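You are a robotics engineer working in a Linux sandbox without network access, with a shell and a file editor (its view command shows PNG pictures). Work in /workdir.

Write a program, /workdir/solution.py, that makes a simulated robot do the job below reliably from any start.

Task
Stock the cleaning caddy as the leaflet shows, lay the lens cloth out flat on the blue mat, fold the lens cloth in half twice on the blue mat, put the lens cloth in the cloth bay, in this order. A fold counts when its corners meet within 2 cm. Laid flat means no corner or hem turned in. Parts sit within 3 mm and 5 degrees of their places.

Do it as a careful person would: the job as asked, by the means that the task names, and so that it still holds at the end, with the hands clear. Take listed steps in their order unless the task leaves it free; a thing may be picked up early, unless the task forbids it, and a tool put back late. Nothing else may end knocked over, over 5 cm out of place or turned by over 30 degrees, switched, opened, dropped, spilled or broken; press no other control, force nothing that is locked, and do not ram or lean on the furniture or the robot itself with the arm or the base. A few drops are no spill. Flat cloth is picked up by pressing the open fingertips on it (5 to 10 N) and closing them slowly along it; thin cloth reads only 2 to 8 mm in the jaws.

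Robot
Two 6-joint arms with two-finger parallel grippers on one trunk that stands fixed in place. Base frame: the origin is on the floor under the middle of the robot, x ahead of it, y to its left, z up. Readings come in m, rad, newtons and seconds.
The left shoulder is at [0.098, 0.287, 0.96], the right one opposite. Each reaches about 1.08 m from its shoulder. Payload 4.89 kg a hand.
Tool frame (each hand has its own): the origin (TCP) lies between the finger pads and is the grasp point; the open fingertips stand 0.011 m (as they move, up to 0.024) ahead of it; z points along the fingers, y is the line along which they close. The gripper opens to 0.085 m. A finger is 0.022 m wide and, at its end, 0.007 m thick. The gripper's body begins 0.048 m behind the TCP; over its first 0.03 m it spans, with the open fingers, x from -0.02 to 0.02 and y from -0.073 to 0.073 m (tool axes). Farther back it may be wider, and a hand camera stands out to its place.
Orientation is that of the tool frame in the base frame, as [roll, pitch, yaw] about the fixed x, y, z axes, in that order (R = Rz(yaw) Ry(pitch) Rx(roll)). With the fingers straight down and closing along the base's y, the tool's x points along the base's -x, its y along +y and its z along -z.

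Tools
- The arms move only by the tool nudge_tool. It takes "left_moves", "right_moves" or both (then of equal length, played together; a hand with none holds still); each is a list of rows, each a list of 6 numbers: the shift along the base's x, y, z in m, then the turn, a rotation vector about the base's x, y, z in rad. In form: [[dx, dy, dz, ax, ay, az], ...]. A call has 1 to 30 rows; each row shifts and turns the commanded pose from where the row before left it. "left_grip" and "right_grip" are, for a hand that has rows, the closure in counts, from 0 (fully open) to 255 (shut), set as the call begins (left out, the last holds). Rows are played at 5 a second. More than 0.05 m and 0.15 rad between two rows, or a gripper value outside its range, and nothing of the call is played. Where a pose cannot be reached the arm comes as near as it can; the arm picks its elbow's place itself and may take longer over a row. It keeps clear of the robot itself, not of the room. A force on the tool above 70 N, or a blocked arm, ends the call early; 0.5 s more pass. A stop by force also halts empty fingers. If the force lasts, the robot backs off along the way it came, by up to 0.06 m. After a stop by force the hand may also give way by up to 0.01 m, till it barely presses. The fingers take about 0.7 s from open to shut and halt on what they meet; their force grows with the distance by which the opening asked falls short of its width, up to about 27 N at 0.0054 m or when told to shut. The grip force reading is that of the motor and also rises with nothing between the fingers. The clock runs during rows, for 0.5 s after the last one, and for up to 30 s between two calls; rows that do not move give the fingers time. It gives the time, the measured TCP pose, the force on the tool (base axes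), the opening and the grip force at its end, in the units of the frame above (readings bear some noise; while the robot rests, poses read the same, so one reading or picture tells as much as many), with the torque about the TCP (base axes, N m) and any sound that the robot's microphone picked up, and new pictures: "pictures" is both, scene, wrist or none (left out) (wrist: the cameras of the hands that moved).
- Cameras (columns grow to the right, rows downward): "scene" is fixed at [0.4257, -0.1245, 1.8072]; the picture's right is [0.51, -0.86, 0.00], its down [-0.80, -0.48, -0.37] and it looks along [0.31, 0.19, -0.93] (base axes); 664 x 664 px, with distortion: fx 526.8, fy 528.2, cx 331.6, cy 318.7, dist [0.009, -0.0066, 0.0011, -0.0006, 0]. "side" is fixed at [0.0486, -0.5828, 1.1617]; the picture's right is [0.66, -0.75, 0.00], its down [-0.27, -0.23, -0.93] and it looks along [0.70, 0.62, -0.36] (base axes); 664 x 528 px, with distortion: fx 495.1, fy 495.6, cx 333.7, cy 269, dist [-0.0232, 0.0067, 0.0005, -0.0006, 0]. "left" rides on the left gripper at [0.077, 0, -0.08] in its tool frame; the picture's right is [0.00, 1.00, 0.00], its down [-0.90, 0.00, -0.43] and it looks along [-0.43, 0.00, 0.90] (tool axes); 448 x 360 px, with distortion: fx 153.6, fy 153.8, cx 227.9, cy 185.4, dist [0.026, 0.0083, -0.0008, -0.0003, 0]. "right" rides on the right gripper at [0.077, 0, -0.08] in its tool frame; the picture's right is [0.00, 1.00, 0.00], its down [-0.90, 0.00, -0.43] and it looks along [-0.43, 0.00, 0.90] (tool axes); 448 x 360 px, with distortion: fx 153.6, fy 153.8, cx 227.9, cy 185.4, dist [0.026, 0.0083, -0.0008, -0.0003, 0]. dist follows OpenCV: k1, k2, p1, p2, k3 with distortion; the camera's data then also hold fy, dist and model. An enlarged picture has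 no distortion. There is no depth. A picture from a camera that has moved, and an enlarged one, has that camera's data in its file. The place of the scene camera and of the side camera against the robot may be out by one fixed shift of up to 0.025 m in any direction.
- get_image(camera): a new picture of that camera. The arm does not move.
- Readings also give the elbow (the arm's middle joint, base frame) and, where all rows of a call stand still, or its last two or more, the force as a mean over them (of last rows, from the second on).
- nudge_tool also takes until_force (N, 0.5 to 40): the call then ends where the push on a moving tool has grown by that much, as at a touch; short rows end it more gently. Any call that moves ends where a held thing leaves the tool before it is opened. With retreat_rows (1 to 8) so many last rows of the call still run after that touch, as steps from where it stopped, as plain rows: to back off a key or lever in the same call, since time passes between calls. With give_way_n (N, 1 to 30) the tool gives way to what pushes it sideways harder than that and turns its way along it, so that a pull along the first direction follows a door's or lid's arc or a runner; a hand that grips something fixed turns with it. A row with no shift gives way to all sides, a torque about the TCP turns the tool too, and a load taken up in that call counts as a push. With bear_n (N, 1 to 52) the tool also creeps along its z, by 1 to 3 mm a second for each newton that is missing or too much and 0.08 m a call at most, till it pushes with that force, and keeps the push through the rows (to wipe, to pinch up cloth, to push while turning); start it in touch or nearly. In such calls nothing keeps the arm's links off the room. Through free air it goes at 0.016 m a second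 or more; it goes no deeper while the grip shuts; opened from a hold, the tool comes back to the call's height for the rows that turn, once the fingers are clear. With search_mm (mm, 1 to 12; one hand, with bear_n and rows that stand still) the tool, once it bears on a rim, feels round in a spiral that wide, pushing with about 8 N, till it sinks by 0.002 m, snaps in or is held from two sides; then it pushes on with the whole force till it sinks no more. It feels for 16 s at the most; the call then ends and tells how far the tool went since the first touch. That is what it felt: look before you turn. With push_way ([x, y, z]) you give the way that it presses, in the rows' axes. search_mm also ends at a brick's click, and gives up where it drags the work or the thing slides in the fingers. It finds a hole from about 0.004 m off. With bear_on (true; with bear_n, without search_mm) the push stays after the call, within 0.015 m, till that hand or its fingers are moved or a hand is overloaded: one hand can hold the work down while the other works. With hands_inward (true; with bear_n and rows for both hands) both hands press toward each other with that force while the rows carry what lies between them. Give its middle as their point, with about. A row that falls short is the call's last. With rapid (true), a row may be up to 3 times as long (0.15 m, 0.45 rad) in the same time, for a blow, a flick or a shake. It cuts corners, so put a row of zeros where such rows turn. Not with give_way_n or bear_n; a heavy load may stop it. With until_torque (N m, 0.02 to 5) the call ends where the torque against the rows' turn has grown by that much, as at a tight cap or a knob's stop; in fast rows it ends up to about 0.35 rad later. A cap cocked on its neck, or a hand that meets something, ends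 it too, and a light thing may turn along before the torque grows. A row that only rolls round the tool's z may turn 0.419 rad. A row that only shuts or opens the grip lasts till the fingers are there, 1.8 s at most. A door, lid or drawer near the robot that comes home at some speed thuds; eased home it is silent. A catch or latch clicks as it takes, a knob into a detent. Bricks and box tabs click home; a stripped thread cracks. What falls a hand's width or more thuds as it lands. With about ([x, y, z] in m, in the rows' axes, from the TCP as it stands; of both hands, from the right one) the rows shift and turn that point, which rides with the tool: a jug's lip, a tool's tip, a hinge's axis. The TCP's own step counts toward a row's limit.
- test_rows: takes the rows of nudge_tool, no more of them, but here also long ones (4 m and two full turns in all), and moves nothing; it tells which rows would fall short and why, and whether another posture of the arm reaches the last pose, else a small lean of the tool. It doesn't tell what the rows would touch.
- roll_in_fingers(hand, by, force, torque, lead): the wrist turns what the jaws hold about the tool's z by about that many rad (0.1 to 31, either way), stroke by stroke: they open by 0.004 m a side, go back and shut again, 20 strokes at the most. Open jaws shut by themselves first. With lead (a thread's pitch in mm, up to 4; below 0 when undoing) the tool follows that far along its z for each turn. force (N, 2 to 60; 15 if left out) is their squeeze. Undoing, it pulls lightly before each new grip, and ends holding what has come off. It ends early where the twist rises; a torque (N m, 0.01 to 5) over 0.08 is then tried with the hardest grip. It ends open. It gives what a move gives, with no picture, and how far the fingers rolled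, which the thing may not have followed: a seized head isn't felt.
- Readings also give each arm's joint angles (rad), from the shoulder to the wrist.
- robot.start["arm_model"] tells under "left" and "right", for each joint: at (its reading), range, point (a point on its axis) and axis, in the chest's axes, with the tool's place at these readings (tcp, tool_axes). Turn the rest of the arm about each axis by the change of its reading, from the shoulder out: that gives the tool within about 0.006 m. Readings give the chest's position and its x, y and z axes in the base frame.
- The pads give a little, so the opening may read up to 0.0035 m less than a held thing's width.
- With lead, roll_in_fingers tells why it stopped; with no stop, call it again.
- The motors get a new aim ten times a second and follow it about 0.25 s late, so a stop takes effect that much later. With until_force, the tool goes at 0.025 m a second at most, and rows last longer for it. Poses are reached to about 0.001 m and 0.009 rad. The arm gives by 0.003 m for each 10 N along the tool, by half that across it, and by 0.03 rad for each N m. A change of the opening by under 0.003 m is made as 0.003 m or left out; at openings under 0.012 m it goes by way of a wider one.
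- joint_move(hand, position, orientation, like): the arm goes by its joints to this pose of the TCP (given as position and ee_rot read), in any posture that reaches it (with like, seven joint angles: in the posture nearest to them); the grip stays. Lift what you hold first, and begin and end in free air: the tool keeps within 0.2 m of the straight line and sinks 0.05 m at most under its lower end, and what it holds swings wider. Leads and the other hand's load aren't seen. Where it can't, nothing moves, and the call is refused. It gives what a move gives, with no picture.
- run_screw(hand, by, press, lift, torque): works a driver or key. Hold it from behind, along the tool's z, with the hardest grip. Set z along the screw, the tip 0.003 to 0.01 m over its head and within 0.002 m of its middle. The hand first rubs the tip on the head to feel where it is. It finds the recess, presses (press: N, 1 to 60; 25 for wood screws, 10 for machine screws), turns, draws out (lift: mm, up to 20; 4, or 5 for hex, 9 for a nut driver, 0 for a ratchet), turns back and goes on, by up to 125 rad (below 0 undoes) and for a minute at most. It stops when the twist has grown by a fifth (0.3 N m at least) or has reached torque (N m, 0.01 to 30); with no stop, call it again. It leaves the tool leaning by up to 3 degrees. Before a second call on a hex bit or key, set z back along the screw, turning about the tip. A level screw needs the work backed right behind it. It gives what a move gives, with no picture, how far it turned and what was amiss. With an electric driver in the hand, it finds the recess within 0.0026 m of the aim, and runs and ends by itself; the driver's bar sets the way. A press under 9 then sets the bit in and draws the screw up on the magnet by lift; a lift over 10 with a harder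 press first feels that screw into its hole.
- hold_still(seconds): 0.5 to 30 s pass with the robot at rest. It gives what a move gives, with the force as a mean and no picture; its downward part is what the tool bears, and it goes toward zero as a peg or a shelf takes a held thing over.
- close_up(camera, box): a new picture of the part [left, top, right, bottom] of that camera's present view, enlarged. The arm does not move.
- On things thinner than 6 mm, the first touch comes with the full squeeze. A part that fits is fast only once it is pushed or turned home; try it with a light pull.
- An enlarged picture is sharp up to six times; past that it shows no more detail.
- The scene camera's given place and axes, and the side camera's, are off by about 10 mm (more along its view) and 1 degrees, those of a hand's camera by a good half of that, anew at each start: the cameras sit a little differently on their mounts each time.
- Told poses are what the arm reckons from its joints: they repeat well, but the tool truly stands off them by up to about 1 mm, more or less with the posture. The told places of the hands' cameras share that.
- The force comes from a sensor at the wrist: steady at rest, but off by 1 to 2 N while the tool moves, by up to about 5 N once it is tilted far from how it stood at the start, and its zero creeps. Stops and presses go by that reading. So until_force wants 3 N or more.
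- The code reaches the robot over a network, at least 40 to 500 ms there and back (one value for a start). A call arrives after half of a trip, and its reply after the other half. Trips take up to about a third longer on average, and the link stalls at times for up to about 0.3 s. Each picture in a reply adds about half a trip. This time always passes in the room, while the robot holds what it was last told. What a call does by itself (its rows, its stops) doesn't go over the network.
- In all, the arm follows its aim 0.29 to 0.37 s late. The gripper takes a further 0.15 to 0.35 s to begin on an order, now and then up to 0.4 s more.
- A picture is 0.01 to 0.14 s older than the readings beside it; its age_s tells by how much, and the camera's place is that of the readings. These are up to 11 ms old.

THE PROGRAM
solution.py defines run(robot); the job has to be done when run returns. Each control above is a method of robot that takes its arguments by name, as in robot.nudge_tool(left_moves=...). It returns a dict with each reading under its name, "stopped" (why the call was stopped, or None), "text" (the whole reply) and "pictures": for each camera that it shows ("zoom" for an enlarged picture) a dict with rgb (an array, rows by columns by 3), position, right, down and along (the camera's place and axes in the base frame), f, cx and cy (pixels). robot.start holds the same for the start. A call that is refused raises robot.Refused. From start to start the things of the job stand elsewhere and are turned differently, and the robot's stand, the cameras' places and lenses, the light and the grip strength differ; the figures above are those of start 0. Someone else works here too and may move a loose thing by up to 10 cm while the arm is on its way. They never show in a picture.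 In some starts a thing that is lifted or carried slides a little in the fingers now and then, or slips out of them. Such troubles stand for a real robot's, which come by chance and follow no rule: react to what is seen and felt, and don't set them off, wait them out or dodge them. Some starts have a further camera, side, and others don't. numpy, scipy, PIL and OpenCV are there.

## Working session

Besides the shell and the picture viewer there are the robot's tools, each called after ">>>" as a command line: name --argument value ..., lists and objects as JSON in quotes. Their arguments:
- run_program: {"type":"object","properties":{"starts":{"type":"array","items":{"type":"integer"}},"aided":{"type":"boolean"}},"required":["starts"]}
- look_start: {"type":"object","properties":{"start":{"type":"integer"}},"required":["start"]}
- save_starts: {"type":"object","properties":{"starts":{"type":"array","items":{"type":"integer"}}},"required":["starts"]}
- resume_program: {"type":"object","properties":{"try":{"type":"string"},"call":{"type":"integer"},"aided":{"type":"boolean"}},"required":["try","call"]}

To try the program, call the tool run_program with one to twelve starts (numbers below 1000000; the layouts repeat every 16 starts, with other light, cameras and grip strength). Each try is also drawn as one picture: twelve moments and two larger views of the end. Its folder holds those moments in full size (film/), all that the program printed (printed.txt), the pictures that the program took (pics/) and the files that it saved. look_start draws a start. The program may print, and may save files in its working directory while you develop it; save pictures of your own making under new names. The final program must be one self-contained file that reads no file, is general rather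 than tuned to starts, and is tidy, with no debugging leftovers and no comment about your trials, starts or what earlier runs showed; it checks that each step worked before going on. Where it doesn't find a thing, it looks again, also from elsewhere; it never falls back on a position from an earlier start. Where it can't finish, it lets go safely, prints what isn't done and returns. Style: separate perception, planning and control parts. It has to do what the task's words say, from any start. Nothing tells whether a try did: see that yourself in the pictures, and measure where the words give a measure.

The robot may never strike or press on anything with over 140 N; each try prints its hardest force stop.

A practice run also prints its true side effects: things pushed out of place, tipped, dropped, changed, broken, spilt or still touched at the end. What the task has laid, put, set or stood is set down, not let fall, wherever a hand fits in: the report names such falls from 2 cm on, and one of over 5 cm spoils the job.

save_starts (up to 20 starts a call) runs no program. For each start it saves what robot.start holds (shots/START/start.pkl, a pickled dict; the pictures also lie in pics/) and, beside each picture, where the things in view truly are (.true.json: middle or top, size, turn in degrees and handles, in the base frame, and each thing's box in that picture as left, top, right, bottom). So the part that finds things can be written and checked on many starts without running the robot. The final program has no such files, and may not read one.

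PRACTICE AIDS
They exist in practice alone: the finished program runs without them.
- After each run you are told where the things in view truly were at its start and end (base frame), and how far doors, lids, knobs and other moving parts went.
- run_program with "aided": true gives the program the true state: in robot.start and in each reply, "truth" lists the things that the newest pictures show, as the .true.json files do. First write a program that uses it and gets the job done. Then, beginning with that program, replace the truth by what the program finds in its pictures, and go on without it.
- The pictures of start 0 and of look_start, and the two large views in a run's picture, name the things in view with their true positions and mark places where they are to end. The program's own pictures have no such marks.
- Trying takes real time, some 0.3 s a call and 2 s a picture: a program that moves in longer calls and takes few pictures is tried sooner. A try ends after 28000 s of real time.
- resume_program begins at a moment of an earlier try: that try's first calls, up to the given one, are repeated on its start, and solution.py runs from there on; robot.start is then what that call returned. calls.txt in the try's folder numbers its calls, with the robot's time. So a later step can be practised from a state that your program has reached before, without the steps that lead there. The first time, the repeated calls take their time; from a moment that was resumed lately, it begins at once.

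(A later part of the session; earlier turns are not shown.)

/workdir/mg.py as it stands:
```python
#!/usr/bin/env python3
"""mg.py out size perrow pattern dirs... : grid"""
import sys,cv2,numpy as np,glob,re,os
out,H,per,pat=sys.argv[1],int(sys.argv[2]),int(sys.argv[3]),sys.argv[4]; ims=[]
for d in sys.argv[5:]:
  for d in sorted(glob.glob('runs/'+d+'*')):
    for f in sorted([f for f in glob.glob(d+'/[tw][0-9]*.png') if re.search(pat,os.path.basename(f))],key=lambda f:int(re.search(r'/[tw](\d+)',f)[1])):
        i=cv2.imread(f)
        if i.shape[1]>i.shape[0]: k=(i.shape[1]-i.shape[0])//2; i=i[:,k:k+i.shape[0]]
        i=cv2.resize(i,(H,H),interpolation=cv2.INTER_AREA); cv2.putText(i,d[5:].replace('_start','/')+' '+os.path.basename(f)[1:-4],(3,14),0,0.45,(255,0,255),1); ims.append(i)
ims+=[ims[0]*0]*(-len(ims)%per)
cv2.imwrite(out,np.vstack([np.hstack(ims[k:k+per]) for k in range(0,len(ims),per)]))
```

>>> run_program --starts '[1,17,33,49,14,30,46,62,78,2,18,34]' --aided true

```text
start 1: the program ran to its end; ended at 334 s after 171 calls; force stops 0; side effects: cc cleaner on the floor; cc rinse on the floor; cc swabs on the floor; cc brush on the floor; cc loupe on the floor; cc tissue on the floor; picture: runs/036_start1/film.png
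truly, at the start (base frame, m): cleaning caddy middle [0.748, -0.5, 0.755], turned 2.0 degrees; lens cleaner bottle middle [0.803, 0.126, 0.786], turned 124.0 degrees; rinse bottle middle [0.762, 0.287, 0.786], turned 41.0 degrees; air blower middle [0.738, 0.406, 0.801], turned -100.0 degrees; swab tube middle [0.842, 0.359, 0.782], turned -139.0 degrees; lens brush middle [0.694, 0.305, 0.787], turned 165.0 degrees; loupe middle [0.661, 0.241, 0.767], turned -180.0 degrees; lens tissue pack middle [0.66, 0.157, 0.776], turned -102.0 degrees; lens cloth middle [0.906, 0.209, 0.747], its own corners [[0.894, 0.301, 0.756], [0.889, 0.083, 0.741], [0.914, 0.247, 0.744], [0.916, 0.154, 0.757]], 35% lying open; blue mat top [0.818, -0.125, 0.742], turned -90.0 degrees; cloth bay top [0.75, -0.566, 0.744], turned 2.0 degrees
truly, at the end (base frame, m): cleaning caddy middle [0.748, -0.5, 0.755], turned 2.0 degrees; lens cleaner bottle middle [0.255, -0.681, 0.018], turned 46.0 degrees; rinse bottle middle [0.165, 0.407, 0.018], turned -29.0 degrees; air blower middle [0.738, 0.406, 0.801], turned -100.0 degrees; swab tube middle [0.433, 0.746, 0.015], turned -171.0 degrees; lens brush middle [0.07, 0.672, 0.012], turned -6.0 degrees; loupe middle [0.46, 0.29, 0.021], turned -66.0 degrees; lens tissue pack middle [0.418, 0.037, 0.028], turned -127.0 degrees; lens cloth middle [0.757, 0.006, 0.75], its own corners [[0.797, -0.193, 0.743], [0.808, -0.065, 0.77], [0.749, 0.184, 0.771], [0.817, -0.04, 0.762]], 39% lying open; blue mat top [0.818, -0.125, 0.742], turned -90.0 degrees; cloth bay top [0.75, -0.566, 0.744], turned 2.0 degrees

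start 17: the program ran to its end; ended at 291 s after 150 calls; force stops 0; side effects: cc cleaner on the floor; cc rinse on the floor; cc swabs on the floor; cc brush on the floor; cc loupe on the floor; cc tissue on the floor; picture: runs/036_start17/film.png
truly, at the start (base frame, m): cleaning caddy middle [0.748, -0.5, 0.755], turned 2.0 degrees; lens cleaner bottle middle [0.803, 0.126, 0.786], turned 124.0 degrees; rinse bottle middle [0.762, 0.287, 0.786], turned 41.0 degrees; air blower middle [0.738, 0.406, 0.801], turned -100.0 degrees; swab tube middle [0.842, 0.359, 0.782], turned -139.0 degrees; lens brush middle [0.694, 0.305, 0.787], turned 165.0 degrees; loupe middle [0.661, 0.241, 0.767], turned -180.0 degrees; lens tissue pack middle [0.66, 0.157, 0.776], turned -102.0 degrees; lens cloth middle [0.906, 0.209, 0.747], its own corners [[0.894, 0.301, 0.756], [0.889, 0.083, 0.741], [0.914, 0.247, 0.744], [0.916, 0.154, 0.757]], 35% lying open; blue mat top [0.818, -0.125, 0.742], turned -90.0 degrees; cloth bay top [0.75, -0.566, 0.744], turned 2.0 degrees
truly, at the end (base frame, m): cleaning caddy middle [0.748, -0.5, 0.755], turned 2.0 degrees; lens cleaner bottle middle [0.486, 0.116, 0.018], turned -175.0 degrees; rinse bottle middle [0.31, 0.434, 0.018], turned 153.0 degrees; air blower middle [0.738, 0.406, 0.801], turned -100.0 degrees; swab tube middle [0.134, 0.312, 0.015], turned -72.0 degrees; lens brush middle [0.389, 0.575, 0.012], turned -157.0 degrees; loupe middle [0.495, 0.333, 0.027], turned -177.0 degrees; lens tissue pack middle [0.496, 0.439, 0.028], turned 134.0 degrees; lens cloth middle [0.798, -0.119, 0.746], its own corners [[0.847, 0.033, 0.746], [0.846, -0.269, 0.743], [0.829, -0.245, 0.749], [0.838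, 0.011, 0.748]], 45% lying open; blue mat top [0.818, -0.125, 0.742], turned -90.0 degrees; cloth bay top [0.75, -0.566, 0.744], turned 2.0 degrees

start 33: the program ran to its end; ended at 318 s after 158 calls; force stops 0; side effects: cc cleaner on the floor; cc rinse on the floor; cc swabs on the floor; cc brush on the floor; cc loupe on the floor; cc tissue on the floor; picture: runs/036_start33/film.png
truly, at the start (base frame, m): cleaning caddy middle [0.748, -0.5, 0.755], turned 2.0 degrees; lens cleaner bottle middle [0.803, 0.126, 0.786], turned 124.0 degrees; rinse bottle middle [0.762, 0.287, 0.786], turned 41.0 degrees; air blower middle [0.738, 0.406, 0.801], turned -100.0 degrees; swab tube middle [0.842, 0.359, 0.782], turned -139.0 degrees; lens brush middle [0.694, 0.305, 0.787], turned 165.0 degrees; loupe middle [0.661, 0.241, 0.767], turned -180.0 degrees; lens tissue pack middle [0.66, 0.157, 0.776], turned -102.0 degrees; lens cloth middle [0.906, 0.209, 0.747], its own corners [[0.894, 0.301, 0.756], [0.889, 0.083, 0.741], [0.914, 0.247, 0.744], [0.916, 0.154, 0.757]], 35% lying open; blue mat top [0.818, -0.125, 0.742], turned -90.0 degrees; cloth bay top [0.75, -0.566, 0.744], turned 2.0 degrees
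truly, at the end (base frame, m): cleaning caddy middle [0.748, -0.5, 0.755], turned 2.0 degrees; lens cleaner bottle middle [0.438, 0.21, 0.018], turned 25.0 degrees; rinse bottle middle [0.43, 0.368, 0.018], turned 57.0 degrees; air blower middle [0.738, 0.406, 0.801], turned -100.0 degrees; swab tube middle [0.544, 0.04, 0.015], turned 99.0 degrees; lens brush middle [0.547, 0.364, 0.012], turned -82.0 degrees; loupe middle [0.245, 0.108, 0.027], turned 169.0 degrees; lens tissue pack middle [0.439, 0.007, 0.028], turned 67.0 degrees; lens cloth middle [0.696, -0.231, 0.753], its own corners [[0.76, -0.129, 0.748], [0.739, -0.176, 0.757], [0.698, -0.182, 0.759], [0.767, -0.15, 0.755]], 27% lying open; blue mat top [0.818, -0.125, 0.742], turned -90.0 degrees; cloth bay top [0.75, -0.566, 0.744], turned 2.0 degrees

start 49: the program ran to its end; ended at 312 s after 157 calls; force stops 0; side effects: cc cleaner on the floor; cc rinse on the floor; cc swabs on the floor; cc brush on the floor; cc loupe on the floor; cc tissue on the floor; picture: runs/036_start49/film.png
truly, at the start (base frame, m): cleaning caddy middle [0.748, -0.5, 0.755], turned 2.0 degrees; lens cleaner bottle middle [0.803, 0.126, 0.786], turned 124.0 degrees; rinse bottle middle [0.762, 0.287, 0.786], turned 41.0 degrees; air blower middle [0.738, 0.406, 0.801], turned -100.0 degrees; swab tube middle [0.842, 0.359, 0.782], turned -139.0 degrees; lens brush middle [0.694, 0.305, 0.787], turned 165.0 degrees; loupe middle [0.661, 0.241, 0.767], turned -180.0 degrees; lens tissue pack middle [0.66, 0.157, 0.776], turned -102.0 degrees; lens cloth middle [0.906, 0.209, 0.747], its own corners [[0.894, 0.301, 0.756], [0.889, 0.083, 0.741], [0.914, 0.247, 0.744], [0.916, 0.154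, 0.757]], 35% lying open; blue mat top [0.818, -0.125, 0.742], turned -90.0 degrees; cloth bay top [0.75, -0.566, 0.744], turned 2.0 degrees
truly, at the end (base frame, m): cleaning caddy middle [0.748, -0.5, 0.755], turned 2.0 degrees; lens cleaner bottle middle [0.524, -0.067, 0.018], turned -169.0 degrees; rinse bottle middle [0.48, 0.337, 0.046], turned 35.0 degrees; air blower middle [0.738, 0.406, 0.801], turned -100.0 degrees; swab tube middle [0.402, 0.136, 0.015], turned 37.0 degrees; lens brush middle [1.234, 0.474, 0.012], turned -176.0 degrees; loupe middle [0.471, 0.284, 0.027], turned -176.0 degrees; lens tissue pack middle [0.48, 0.205, 0.036], turned -114.0 degrees; lens cloth middle [0.712, -0.23, 0.752], its own corners [[0.81, -0.172, 0.744], [0.774, -0.18, 0.772], [0.783, -0.164, 0.743], [0.748, -0.153, 0.749]], 26% lying open; blue mat top [0.818, -0.125, 0.742], turned -90.0 degrees; cloth bay top [0.75, -0.566, 0.744], turned 2.0 degrees

start 14: the program ran to its end; ended at 242 s after 138 calls; force stops 0; side effects: cc cleaner on the floor; cc rinse on the floor; cc blower on the floor; cc swabs on the floor; cc loupe on the floor; cc tissue on the floor; picture: runs/036_start14/film.png
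truly, at the start (base frame, m): cleaning caddy middle [0.79, -0.414, 0.755], turned 96.0 degrees; lens cleaner bottle middle [0.714, 0.153, 0.786], turned -45.0 degrees; rinse bottle middle [0.643, 0.147, 0.786], turned -80.0 degrees; air blower middle [0.799, 0.206, 0.801], turned -88.0 degrees; swab tube middle [0.646, 0.393, 0.782], turned -19.0 degrees; lens brush middle [0.775, 0.454, 0.787], turned 88.0 degrees; loupe middle [0.757, 0.372, 0.767], turned 134.0 degrees; lens tissue pack middle [0.684, 0.22, 0.776], turned -158.0 degrees; lens cloth middle [0.906, 0.259, 0.747], its own corners [[0.894, 0.351, 0.756], [0.889, 0.133, 0.741], [0.914, 0.297, 0.744], [0.916, 0.204, 0.757]], 35% lying open; blue mat top [0.818, -0.075, 0.742], turned -90.0 degrees; cloth bay top [0.855, -0.406, 0.744], turned 96.0 degrees
truly, at the end (base frame, m): cleaning caddy middle [0.79, -0.414, 0.755], turned 96.0 degrees; lens cleaner bottle middle [0.526, 0.242, 0.018], turned -51.0 degrees; rinse bottle middle [1.263, -0.115, 0.018], turned 170.0 degrees; air blower middle [-0.922, 1.15, 0.024], turned -10.0 degrees; swab tube middle [0.546, 0.414, 0.015], turned -23.0 degrees; lens brush middle [0.775, 0.454, 0.787], turned 88.0 degrees; loupe middle [0.213, 0.454, 0.021], turned 75.0 degrees; lens tissue pack middle [0.279, 0.323, 0.036], turned 160.0 degrees; lens cloth middle [0.658, -0.172, 0.741], its own corners [[0.779, -0.007, 0.745], [0.629, -0.206, 0.743], [0.549, -0.295, 0.687], [0.728, -0.11, 0.75]], 41% lying open; blue mat top [0.818, -0.075, 0.742], turned -90.0 degrees; cloth bay top [0.855, -0.406, 0.744], turned 96.0 degrees

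start 30: the program ran to its end; ended at 279 s after 150 calls; force stops 0; side effects: cc cleaner on the floor; cc rinse on the floor; cc blower on the floor; cc swabs on the floor; cc loupe on the floor; cc tissue on the floor; picture: runs/036_start30/film.png
truly, at the start (base frame, m): cleaning caddy middle [0.79, -0.413, 0.755], turned 96.0 degrees; lens cleaner bottle middle [0.713, 0.153, 0.786], turned -45.0 degrees; rinse bottle middle [0.643, 0.147, 0.786], turned -80.0 degrees; air blower middle [0.799, 0.206, 0.801], turned -88.0 degrees; swab tube middle [0.646, 0.393, 0.782], turned -19.0 degrees; lens brush middle [0.775, 0.454, 0.787], turned 88.0 degrees; loupe middle [0.757, 0.372, 0.767], turned 134.0 degrees; lens tissue pack middle [0.684, 0.22, 0.776], turned -158.0 degrees; lens cloth middle [0.906, 0.26, 0.747], its own corners [[0.894, 0.352, 0.756], [0.889, 0.134, 0.741], [0.914, 0.298, 0.744], [0.916, 0.205, 0.757]], 35% lying open; blue mat top [0.818, -0.075, 0.742], turned -90.0 degrees; cloth bay top [0.855, -0.406, 0.744], turned 96.0 degrees
truly, at the end (base frame, m): cleaning caddy middle [0.79, -0.413, 0.755], turned 96.0 degrees; lens cleaner bottle middle [0.482, 0.205, 0.046], turned -45.0 degrees; rinse bottle middle [0.488, 0.127, 0.018], turned 5.0 degrees; air blower middle [0.545, 0.203, 0.024], turned -146.0 degrees; swab tube middle [0.439, 0.656, 0.015], turned 10.0 degrees; lens brush middle [0.775, 0.454, 0.787], turned 88.0 degrees; loupe middle [0.514, 0.72, 0.027], turned 129.0 degrees; lens tissue pack middle [0.481, 0.272, 0.036], turned -171.0 degrees; lens cloth middle [0.732, -0.223, 0.754], its own corners [[0.799, -0.238, 0.748], [0.772, -0.148, 0.762], [0.807, -0.129, 0.743], [0.811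, -0.247, 0.747]], 33% lying open; blue mat top [0.818, -0.075, 0.742], turned -90.0 degrees; cloth bay top [0.855, -0.406, 0.744], turned 96.0 degrees

start 46: the program ran to its end; ended at 247 s after 113 calls; force stops 1, the hardest at 70 N; side effects: cc cleaner on the floor; cc rinse on the floor; cc blower on the floor; cc swabs on the floor; cc tissue on the floor; cc blower was dropped, not set down; picture: runs/036_start46/film.png
truly, at the start (base frame, m): cleaning caddy middle [0.79, -0.414, 0.755], turned 96.0 degrees; lens cleaner bottle middle [0.714, 0.153, 0.786], turned -45.0 degrees; rinse bottle middle [0.643, 0.147, 0.786], turned -80.0 degrees; air blower middle [0.799, 0.206, 0.801], turned -88.0 degrees; swab tube middle [0.646, 0.393, 0.782], turned -19.0 degrees; lens brush middle [0.775, 0.454, 0.787], turned 88.0 degrees; loupe middle [0.757, 0.372, 0.767], turned 134.0 degrees; lens tissue pack middle [0.684, 0.22, 0.776], turned -158.0 degrees; lens cloth middle [0.906, 0.259, 0.747], its own corners [[0.894, 0.351, 0.756], [0.889, 0.133, 0.741], [0.914, 0.297, 0.744], [0.916, 0.204, 0.757]], 35% lying open; blue mat top [0.818, -0.075, 0.742], turned -90.0 degrees; cloth bay top [0.855, -0.406, 0.744], turned 96.0 degrees
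truly, at the end (base frame, m): cleaning caddy middle [0.79, -0.414, 0.755], turned 96.0 degrees; lens cleaner bottle middle [0.265, 0.326, 0.018], turned -36.0 degrees; rinse bottle middle [0.48, 0.195, 0.046], turned -70.0 degrees; air blower middle [0.697, 0.175, 0.024], turned 90.0 degrees; swab tube middle [0.368, 0.881, 0.015], turned 14.0 degrees; lens brush middle [0.775, 0.454, 0.787], turned 88.0 degrees; loupe middle [0.715, 0.414, 0.767], turned 127.0 degrees; lens tissue pack middle [0.455, 0.32, 0.011], turned -163.0 degrees; lens cloth middle [0.746, -0.121, 0.747], its own corners [[0.895, 0.009, 0.748], [0.803, -0.275, 0.744], [0.774, -0.265, 0.774], [0.611, -0.037, 0.741]], 61% lying open; blue mat top [0.818, -0.075, 0.742], turned -90.0 degrees; cloth bay top [0.855, -0.406, 0.744], turned 96.0 degrees

start 62: the program ran to its end; ended at 151 s after 95 calls; force stops 0; side effects: cc cleaner on the floor; cc rinse on the floor; cc blower on the floor; cc swabs on the floor; cc loupe on the floor; cc tissue on the floor; picture: runs/036_start62/film.png
truly, at the start (base frame, m): cleaning caddy middle [0.79, -0.413, 0.755], turned 96.0 degrees; lens cleaner bottle middle [0.713, 0.153, 0.786], turned -45.0 degrees; rinse bottle middle [0.643, 0.147, 0.786], turned -80.0 degrees; air blower middle [0.799, 0.206, 0.801], turned -88.0 degrees; swab tube middle [0.646, 0.393, 0.782], turned -19.0 degrees; lens brush middle [0.775, 0.454, 0.787], turned 88.0 degrees; loupe middle [0.757, 0.372, 0.767], turned 134.0 degrees; lens tissue pack middle [0.684, 0.22, 0.776], turned -158.0 degrees; lens cloth middle [0.906, 0.26, 0.747], its own corners [[0.894, 0.352, 0.756], [0.889, 0.134, 0.741], [0.914, 0.298, 0.744], [0.916,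 0.205, 0.757]], 35% lying open; blue mat top [0.818, -0.075, 0.742], turned -90.0 degrees; cloth bay top [0.855, -0.406, 0.744], turned 96.0 degrees
truly, at the end (base frame, m): cleaning caddy middle [0.79, -0.413, 0.755], turned 96.0 degrees; lens cleaner bottle middle [0.433, 0.17, 0.018], turned -55.0 degrees; rinse bottle middle [0.365, 0.257, 0.018], turned 3.0 degrees; air blower middle [0.484, 0.842, 0.024], turned -1.0 degrees; swab tube middle [0.212, 0.296, 0.015], turned -17.0 degrees; lens brush middle [0.775, 0.454, 0.787], turned 88.0 degrees; loupe middle [0.728, 0.284, 0.027], turned 125.0 degrees; lens tissue pack middle [0.504, 0.329, 0.011], turned 86.0 degrees; lens cloth middle [0.754, -0.08, 0.752], its own corners [[0.703, -0.156, 0.757], [0.744, 0.13, 0.742], [0.782, -0.145, 0.743], [0.732, -0.268, 0.743]], 52% lying open; blue mat top [0.818, -0.075, 0.742], turned -90.0 degrees; cloth bay top [0.855, -0.406, 0.744], turned 96.0 degrees

start 78: the program ran to its end; ended at 264 s after 149 calls; force stops 0; side effects: cc cleaner on the floor; cc rinse on the floor; cc blower on the floor; cc swabs on the floor; cc loupe on the floor; cc tissue on the floor; picture: runs/036_start78/film.png
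truly, at the start (base frame, m): cleaning caddy middle [0.79, -0.414, 0.755], turned 96.0 degrees; lens cleaner bottle middle [0.714, 0.153, 0.786], turned -45.0 degrees; rinse bottle middle [0.643, 0.147, 0.786], turned -80.0 degrees; air blower middle [0.799, 0.206, 0.801], turned -88.0 degrees; swab tube middle [0.646, 0.393, 0.782], turned -19.0 degrees; lens brush middle [0.775, 0.454, 0.787], turned 88.0 degrees; loupe middle [0.757, 0.372, 0.767], turned 134.0 degrees; lens tissue pack middle [0.684, 0.22, 0.776], turned -158.0 degrees; lens cloth middle [0.906, 0.259, 0.747], its own corners [[0.894, 0.351, 0.756], [0.889, 0.133, 0.741], [0.914, 0.297, 0.744], [0.916, 0.204, 0.757]], 35% lying open; blue mat top [0.818, -0.075, 0.742], turned -90.0 degrees; cloth bay top [0.855, -0.406, 0.744], turned 96.0 degrees
truly, at the end (base frame, m): cleaning caddy middle [0.79, -0.414, 0.755], turned 96.0 degrees; lens cleaner bottle middle [0.48, 0.202, 0.046], turned -44.0 degrees; rinse bottle middle [0.489, -0.09, 0.018], turned 1.0 degrees; air blower middle [0.425, 0.586, 0.024], turned 1.0 degrees; swab tube middle [0.51, 0.494, 0.015], turned -28.0 degrees; lens brush middle [0.775, 0.454, 0.787], turned 88.0 degrees; loupe middle [0.479, 0.409, 0.027], turned 130.0 degrees; lens tissue pack middle [0.588, 0.313, 0.036], turned 22.0 degrees; lens cloth middle [0.719, -0.189, 0.749], its own corners [[0.806, -0.111, 0.747], [0.771, -0.138, 0.763], [0.781, -0.121, 0.748], [0.794, -0.113, 0.756]], 28% lying open; blue mat top [0.818, -0.075, 0.742], turned -90.0 degrees; cloth bay top [0.855, -0.406, 0.744], turned 96.0 degrees

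start 2: the program ran to its end; ended at 250 s after 145 calls; force stops 0; side effects: cc cleaner on the floor; cc rinse on the floor; cc swabs on the floor; cc tissue on the floor; picture: runs/036_start2/film.png
truly, at the start (base frame, m): cleaning caddy middle [0.825, -0.462, 0.755], turned 7.0 degrees; lens cleaner bottle middle [0.737, 0.232, 0.786], turned -125.0 degrees; rinse bottle middle [0.705, 0.131, 0.787], turned -165.0 degrees; air blower middle [0.877, 0.423, 0.801], turned 94.0 degrees; swab tube middle [0.677, 0.19, 0.782], turned 110.0 degrees; lens brush middle [0.914, 0.489, 0.787], turned 180.0 degrees; loupe middle [0.718, 0.394, 0.767], turned -62.0 degrees; lens tissue pack middle [0.818, 0.272, 0.776], turned 48.0 degrees; lens cloth middle [0.956, 0.259, 0.747], its own corners [[0.944, 0.351, 0.756], [0.939, 0.133, 0.741], [0.964, 0.297, 0.744], [0.966, 0.204, 0.757]], 35% lying open; blue mat top [0.868, -0.075, 0.742], turned -90.0 degrees; cloth bay top [0.834, -0.528, 0.744], turned 7.0 degrees
truly, at the end (base frame, m): cleaning caddy middle [0.825, -0.462, 0.755], turned 7.0 degrees; lens cleaner bottle middle [0.547, 0.257, 0.018], turned 33.0 degrees; rinse bottle middle [0.483, 0.199, 0.046], turned 152.0 degrees; air blower middle [0.877, 0.423, 0.801], turned 94.0 degrees; swab tube middle [0.512, 0.077, 0.015], turned -176.0 degrees; lens brush middle [0.914, 0.489, 0.787], turned 180.0 degrees; loupe middle [0.812, 0.418, 0.767], turned -59.0 degrees; lens tissue pack middle [0.478, 0.321, 0.036], turned 69.0 degrees; lens cloth middle [0.782, -0.222, 0.757], its own corners [[0.814, -0.276, 0.751], [0.796, -0.103, 0.751], [0.863, -0.117, 0.743], [0.845, -0.272, 0.741]], 37% lying open; blue mat top [0.868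, -0.075, 0.742], turned -90.0 degrees; cloth bay top [0.834, -0.528, 0.744], turned 7.0 degrees

start 18: the program ran to its end; ended at 264 s after 145 calls; force stops 0; side effects: cc cleaner on the floor; cc rinse on the floor; cc swabs on the floor; cc loupe on the floor; cc tissue on the floor; picture: runs/036_start18/film.png
truly, at the start (base frame, m): cleaning caddy middle [0.825, -0.462, 0.755], turned 7.0 degrees; lens cleaner bottle middle [0.737, 0.232, 0.786], turned -125.0 degrees; rinse bottle middle [0.705, 0.131, 0.787], turned -165.0 degrees; air blower middle [0.877, 0.423, 0.801], turned 94.0 degrees; swab tube middle [0.677, 0.19, 0.782], turned 110.0 degrees; lens brush middle [0.914, 0.489, 0.787], turned 180.0 degrees; loupe middle [0.718, 0.394, 0.767], turned -62.0 degrees; lens tissue pack middle [0.818, 0.272, 0.776], turned 48.0 degrees; lens cloth middle [0.956, 0.259, 0.747], its own corners [[0.944, 0.351, 0.756], [0.939, 0.133, 0.741], [0.964, 0.297, 0.744], [0.966, 0.204, 0.757]], 35% lying open; blue mat top [0.868, -0.075, 0.742], turned -90.0 degrees; cloth bay top [0.834, -0.528, 0.744], turned 7.0 degrees
truly, at the end (base frame, m): cleaning caddy middle [0.825, -0.462, 0.755], turned 7.0 degrees; lens cleaner bottle middle [0.482, 0.269, 0.046], turned -104.0 degrees; rinse bottle middle [0.352, -0.169, 0.018], turned -16.0 degrees; air blower middle [0.877, 0.423, 0.801], turned 94.0 degrees; swab tube middle [1.199, 0.453, 0.015], turned -29.0 degrees; lens brush middle [0.914, 0.489, 0.787], turned 180.0 degrees; loupe middle [0.478, 0.449, 0.027], turned -49.0 degrees; lens tissue pack middle [0.556, 0.62, 0.011], turned 122.0 degrees; lens cloth middle [0.791, -0.2, 0.755], its own corners [[0.848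, -0.22, 0.743], [0.816, -0.126, 0.751], [0.871, -0.116, 0.752], [0.88, -0.202, 0.745]], 33% lying open; blue mat top [0.868, -0.075, 0.742], turned -90.0 degrees; cloth bay top [0.834, -0.528, 0.744], turned 7.0 degrees

start 34: the program ran to its end; ended at 302 s after 157 calls; force stops 0; side effects: cc cleaner on the floor; cc rinse on the floor; cc swabs on the floor; cc loupe on the floor; cc tissue on the floor; picture: runs/036_start34/film.png
truly, at the start (base frame, m): cleaning caddy middle [0.825, -0.462, 0.755], turned 7.0 degrees; lens cleaner bottle middle [0.737, 0.232, 0.786], turned -125.0 degrees; rinse bottle middle [0.705, 0.131, 0.787], turned -165.0 degrees; air blower middle [0.877, 0.423, 0.801], turned 94.0 degrees; swab tube middle [0.677, 0.19, 0.782], turned 110.0 degrees; lens brush middle [0.914, 0.489, 0.787], turned 180.0 degrees; loupe middle [0.718, 0.394, 0.767], turned -62.0 degrees; lens tissue pack middle [0.818, 0.272, 0.776], turned 48.0 degrees; lens cloth middle [0.956, 0.259, 0.747], its own corners [[0.944, 0.351, 0.756], [0.939, 0.133, 0.741], [0.964, 0.297, 0.744], [0.966, 0.204, 0.757]], 35% lying open; blue mat top [0.868, -0.075, 0.742], turned -90.0 degrees; cloth bay top [0.834, -0.528, 0.744], turned 7.0 degrees
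truly, at the end (base frame, m): cleaning caddy middle [0.825, -0.462, 0.755], turned 7.0 degrees; lens cleaner bottle middle [0.397, 0.06, 0.018], turned 162.0 degrees; rinse bottle middle [0.468, 0.097, 0.018], turned 172.0 degrees; air blower middle [0.877, 0.423, 0.801], turned 94.0 degrees; swab tube middle [1.267, 0.154, 0.015], turned 157.0 degrees; lens brush middle [0.914, 0.489, 0.787], turned 180.0 degrees; loupe middle [0.479, 0.444, 0.027], turned -42.0 degrees; lens tissue pack middle [0.378, 0.31, 0.028], turned -22.0 degrees; lens cloth middle [0.77, -0.187, 0.748], its own corners [[0.872, -0.134, 0.745], [0.826, -0.128, 0.766], [0.832, -0.104, 0.746], [0.835, -0.117, 0.745]], 29% lying open; blue mat top [0.868, -0.075, 0.742], turned -90.0 degrees; cloth bay top [0.834, -0.528, 0.744], turned 7.0 degrees
```

```bash
cd /workdir; for n in 1 17 33 14 30 62 2 18 49 46 78 34; do echo "== $n"; grep -E "^GAP|TROUBLE|PINCH|stopped:|scooped|text:" runs/036_start$n/log.txt | cut -c1-150; done; python3 mg.py v/a.png 214 7 'r1.png|f[123].png' 036
```

```text
== 1
   [94 176] stopped: stopped in row 23 (right hand): the held thing left the tool; the commanded pose is now the measured
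GAP r1       D-A ( 14 -277   8) C-B (-15 -146   4)
   [118 224] stopped: stopped in row 1 (left hand): the held thing left the tool; the commanded pose is now the measured o
TROUBLE time
== 17
GAP r1       D-A (-287  -6 -10) C-B (-282  -9   0)
PINCH [0.0024, 0.0024] rel right tip B [281. -26. -18.] C [-1. -0. -1.] left D [15.  0.  1.]
GAP f1rel    D-A (-11 -23   1) C-B (-19  25   7)
GAP f1       D-A (-13 -26   0) C-B (-17  24   6)
   [127] text: clock: 250.3 left_position: [0.643, -0.001, 0.8974] left_ee_rot: [-0.555, 1.099, -0.762] left_force: [-1.3, -2.6, 4.1] left_wrist_torqu
   [128 252] stopped: stopped in row 5 (left hand): the arm was blocked (forearm on something outside); the commanded pose
PINCH [0.0, 0.0] rel right tip B [ 115.   18. -114.] C [  98.   42. -108.] left D [ 160.   18. -150.]
GAP f2rel    D-A (-13 -26   0) C-B (-17  24   6)
GAP f2       D-A ( -9 -22   2) C-B (-17  24   6)
== 33
GAP r1       D-A (-295  -6  -8) C-B (-279 -11   0)
PINCH [0.002, 0.002] rel right tip B [264. -25. -21.] C [-18.  -1.  -5.] left D [-14.   1.  -5.]
GAP f1rel    D-A (-18 -28  26) C-B ( 11  40  30)
GAP f1       D-A (-22 -29  28) C-B ( 10  39  30)
PINCH [0.0027, 0.0015] rel right tip B [-18. -19.  15.] C [18. 13. -1.] left D [ 89. 237.   8.]
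GAP f2rel    D-A (-22 -35  24) C-A (-100 -51  -2) B-A (-51 -25  15) max xy 112 xyz 112
GAP f2       D-A (-22 -35  25) C-A (-100 -51  -2) B-A (-49 -25  16) max xy 112 xyz 112
scooped [0.0048, 0.0065]
GAP hang     D-A (  1 -20  -5) C-A (-24 -52  77) B-A ( -2 -37  48) max xy 57 xyz 96
GAP f3       D-A (  7 -21   7) C-A (-62 -53  11) B-A (-21 -47   9) max xy 82 xyz 82
== 14
GAP r1       D-A (-299  -3  -2) C-B (-301  -3   0)
PINCH [0.0026, 0.0019] rel right tip B [283. -38. -17.] C [ 0. -1. 20.] left D [-4.  0. -1.]
GAP f1rel    D-A (-21 -27  12) C-B (  0  33  38)
GAP f1       D-A (-22 -27  11) C-B ( -1  19  26)
PINCH [0.0026, 0.0035] rel right tip B [-3. -1. -3.] C [-3.  1. 19.] left D [ 76. 233. -11.]
GAP f2rel    D-A (-24 -23   3) C-A (-11  -8  23) B-A (-30 -42  35) max xy 52 xyz 62
   [136 242] stopped: stopped in row 16 (right hand): the held thing left the tool; the commanded pose is now the measured
GAP f2       D-A (-51 -103   5) C-B (-84 -91 -51)
== 30
GAP r1       D-A (-278  10  -1) C-B (-298  11   1)
PINCH [0.002, 0.0027] rel right tip B [292. -42. -16.] C [-3. -0. -2.] left D [ 3.  1. -2.]
GAP f1rel    D-A (-25 -25   8) C-B ( 36  23  16)
GAP f1       D-A (-24 -22  13) C-B ( 36  23  16)
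PINCH [0.0032, 0.0032] rel right tip B [-7.  1. -1.] C [35. -1.  8.] left D [ 99. 237. -12.]
GAP f2rel    D-A (-26 -19   9) C-A ( 19 -19   0) B-A (-22 -46  29) max xy 51 xyz 59
GAP f2       D-A (-28 -16   4) C-A ( 24 -19   0) B-A (-18 -40  27) max xy 52 xyz 54
scooped [0.0035, 0.0027]
GAP hang     D-A ( 12 -22   0) C-A (  7  97  49) B-A ( 27  76  93) max xy 119 xyz 136
GAP f3       D-A ( 12  -9  -1) C-A (  8 109  -5) B-A (-27  90  14) max xy 118 xyz 118
== 62
   [72 112] stopped: stopped in row 5 (left hand): the held thing left the tool; the commanded pose is now the measured o
GAP r1       D-A ( 29 -112 -14) C-B ( 38 -275   1)
GAP r1       D-A ( 29 -112 -14) C-B ( 38 -275   1)
== 2
GAP r1       D-A (-295   3 -16) C-B (-300  -2  -6)
PINCH [0.0023, 0.0021] rel right tip B [288. -38. -11.] C [-5.  0. -1.] left D [-3.  0. -2.]
GAP f1rel    D-A (-26 -22   1) C-B (-20  19   9)
GAP f1       D-A (-31 -23   4) C-B (-21  20   7)
PINCH [0.0023, 0.0021] rel right tip B [ -5. -12.  -2.] C [-13.  -1.  27.] left D [ 70. 243. -17.]
GAP f2rel    D-A (-33 -20  -1) C-A (-38 -55  36) B-A (-12 -57  31) max xy 67 xyz 76
GAP f2       D-A (-32 -18  -2) C-A (-25  -1   2) B-A (-12 -26  23) max xy 37 xyz 37
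scooped [0.0028, 0.0021]
GAP hang     D-A ( 37  -4   0) C-A ( 40 130  38) B-A ( 62 142 111) max xy 155 xyz 191
GAP f3       D-A ( 31   4 -10) C-A ( 49 159  -8) B-A (-18 173   0) max xy 176 xyz 176
== 18
GAP r1       D-A (-302  -4   0) C-B (-301  -9  -1)
PINCH [0.0029, 0.0023] rel right tip B [292. -27. -12.] C [-2. -0.  4.] left D [ 5.  0. -1.]
GAP f1rel    D-A ( 42 -45  15) C-B ( 16  27  32)
GAP f1       D-A ( 43 -48  15) C-B ( 16  26  32)
PINCH [0.002, 0.0107] rel right tip B [-17.  -4.  -1.] C [ 4. -4. 17.] left D [145. 212.  -9.]
GAP f2rel    D-A ( 42 -39  12) C-A ( 25 -51  13) B-A (-14 -105   8) max xy 106 xyz 106
GAP f2       D-A ( 45 -39   6) C-A ( 20 -55  -1) B-A (-17 -105   6) max xy 106 xyz 107
scooped [0.002, 0.0035]
GAP hang     D-A ( 23  11 -12) C-A ( 12  96  31) B-A ( 73  51 102) max xy 97 xyz 135
GAP f3       D-A ( 32  18   2) C-A ( 23 104   9) B-A (-32  94   8) max xy 107 xyz 107
== 49
GAP r1       D-A (-302   8  -1) C-B (-299   6  -3)
PINCH [0.0025, 0.0025] rel right tip B [270. -17. -13.] C [  0. -11.  -1.] left D [-1. 15. -0.]
GAP f1rel    D-A (-54   0   5) C-B (-17   1  11)
GAP f1       D-A (-54  -1   5) C-B (-14   1  13)
PINCH [0.0025, 0.0032] rel right tip B [10. -3.  6.] C [-4.  1.  7.] left D [ 69. 271. -14.]
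GAP f2rel    D-A (-59   1   3) C-A (-29  -4   0) B-A ( -8 -22  19) max xy 59 xyz 59
GAP f2       D-A (-61   0   4) C-A (-28  -3   0) B-A ( -5 -20  15) max xy 61 xyz 61
scooped [0.0044, 0.0044]
GAP hang     D-A ( 29  19  50) C-A ( 21   8  28) B-A ( 50 -11  34) max xy 51 xyz 61
GAP f3       D-A (-62  19   5) C-A (-27   8  -1) B-A (-36  -8  28) max xy 65 xyz 65
== 46
   [26 46] stopped: stopped in row 6 (left hand): the force on the tool passed its limit at 70 N (the readings are from 
GAP r1       D-A (-293  11 -17) C-B (-302   5   1)
   [93 214] stopped: stopped in row 2 (left hand): the held thing left the tool; the commanded pose is now the measured o
PINCH [0.0, 0.0022] rel right tip B [269. -22. -16.] C [-1. -2.  7.] left D [-12.   6. -18.]
GAP f1rel    D-A (-284 -45  -8) C-B (-29  10  30)
GAP f1       D-A (-284 -46  -7) C-B (-29  10  30)
== 78
GAP r1       D-A (-296   5 -15) C-B (-300  -2   1)
PINCH [0.0025, 0.0025] rel right tip B [273. -12. -17.] C [ 0. -8. -0.] left D [-2.  9. -0.]
GAP f1rel    D-A (-18  -2  16) C-B ( -1   3  12)
GAP f1       D-A (-12   0  11) C-B (  0   3  10)
PINCH [0.0022, 0.0032] rel right tip B [ 6. -1.  1.] C [11. -0. 11.] left D [118. 266.  -7.]
GAP f2rel    D-A (-14   1   9) C-A (-31   8  -1) B-A (-36  -9  18) max xy 37 xyz 41
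GAP f2       D-A (-13   1   9) C-A (-31   8  -2) B-A (-37  -7  16) max xy 38 xyz 41
scooped [0.0043, 0.0032]
GAP hang     D-A (  7   0  10) C-A (  5  -7  27) B-A ( 37 -18  51) max xy 41 xyz 66
GAP f3       D-A (-12  -2   9) C-A (-25 -10   1) B-A (-35 -27  16) max xy 44 xyz 47
== 34
GAP r1       D-A (-296  -7  -5) C-B (-302  -7  -2)
PINCH [0.0023, 0.0023] rel right tip B [271. -10. -13.] C [ -1. -15.   5.] left D [-0. 12.  1.]
GAP f1rel    D-A (-19  -5  14) C-B ( -3   3  11)
GAP f1       D-A (-15  -4  10) C-B (  2   3   4)
PINCH [0.0037, 0.0032] rel right tip B [13. -1. -1.] C [15. -2. 12.] left D [109. 270.  -8.]
GAP f2rel    D-A (-14  -2   3) C-A ( -6  -3   8) B-A (-10 -31  20) max xy 33 xyz 38
GAP f2       D-A (-14  -2   3) C-A ( -6  -3   8) B-A (-10 -30  22) max xy 32 xyz 39
scooped [0.0103, 0.0037]
GAP hang     D-A (  8  23  40) C-A ( 15  29  42) B-A ( 32   7  54) max xy 33 xyz 63
GAP f3       D-A (-37  17   0) C-A (-40  30   1) B-A (-46   6  21) max xy 50 xyz 51
```

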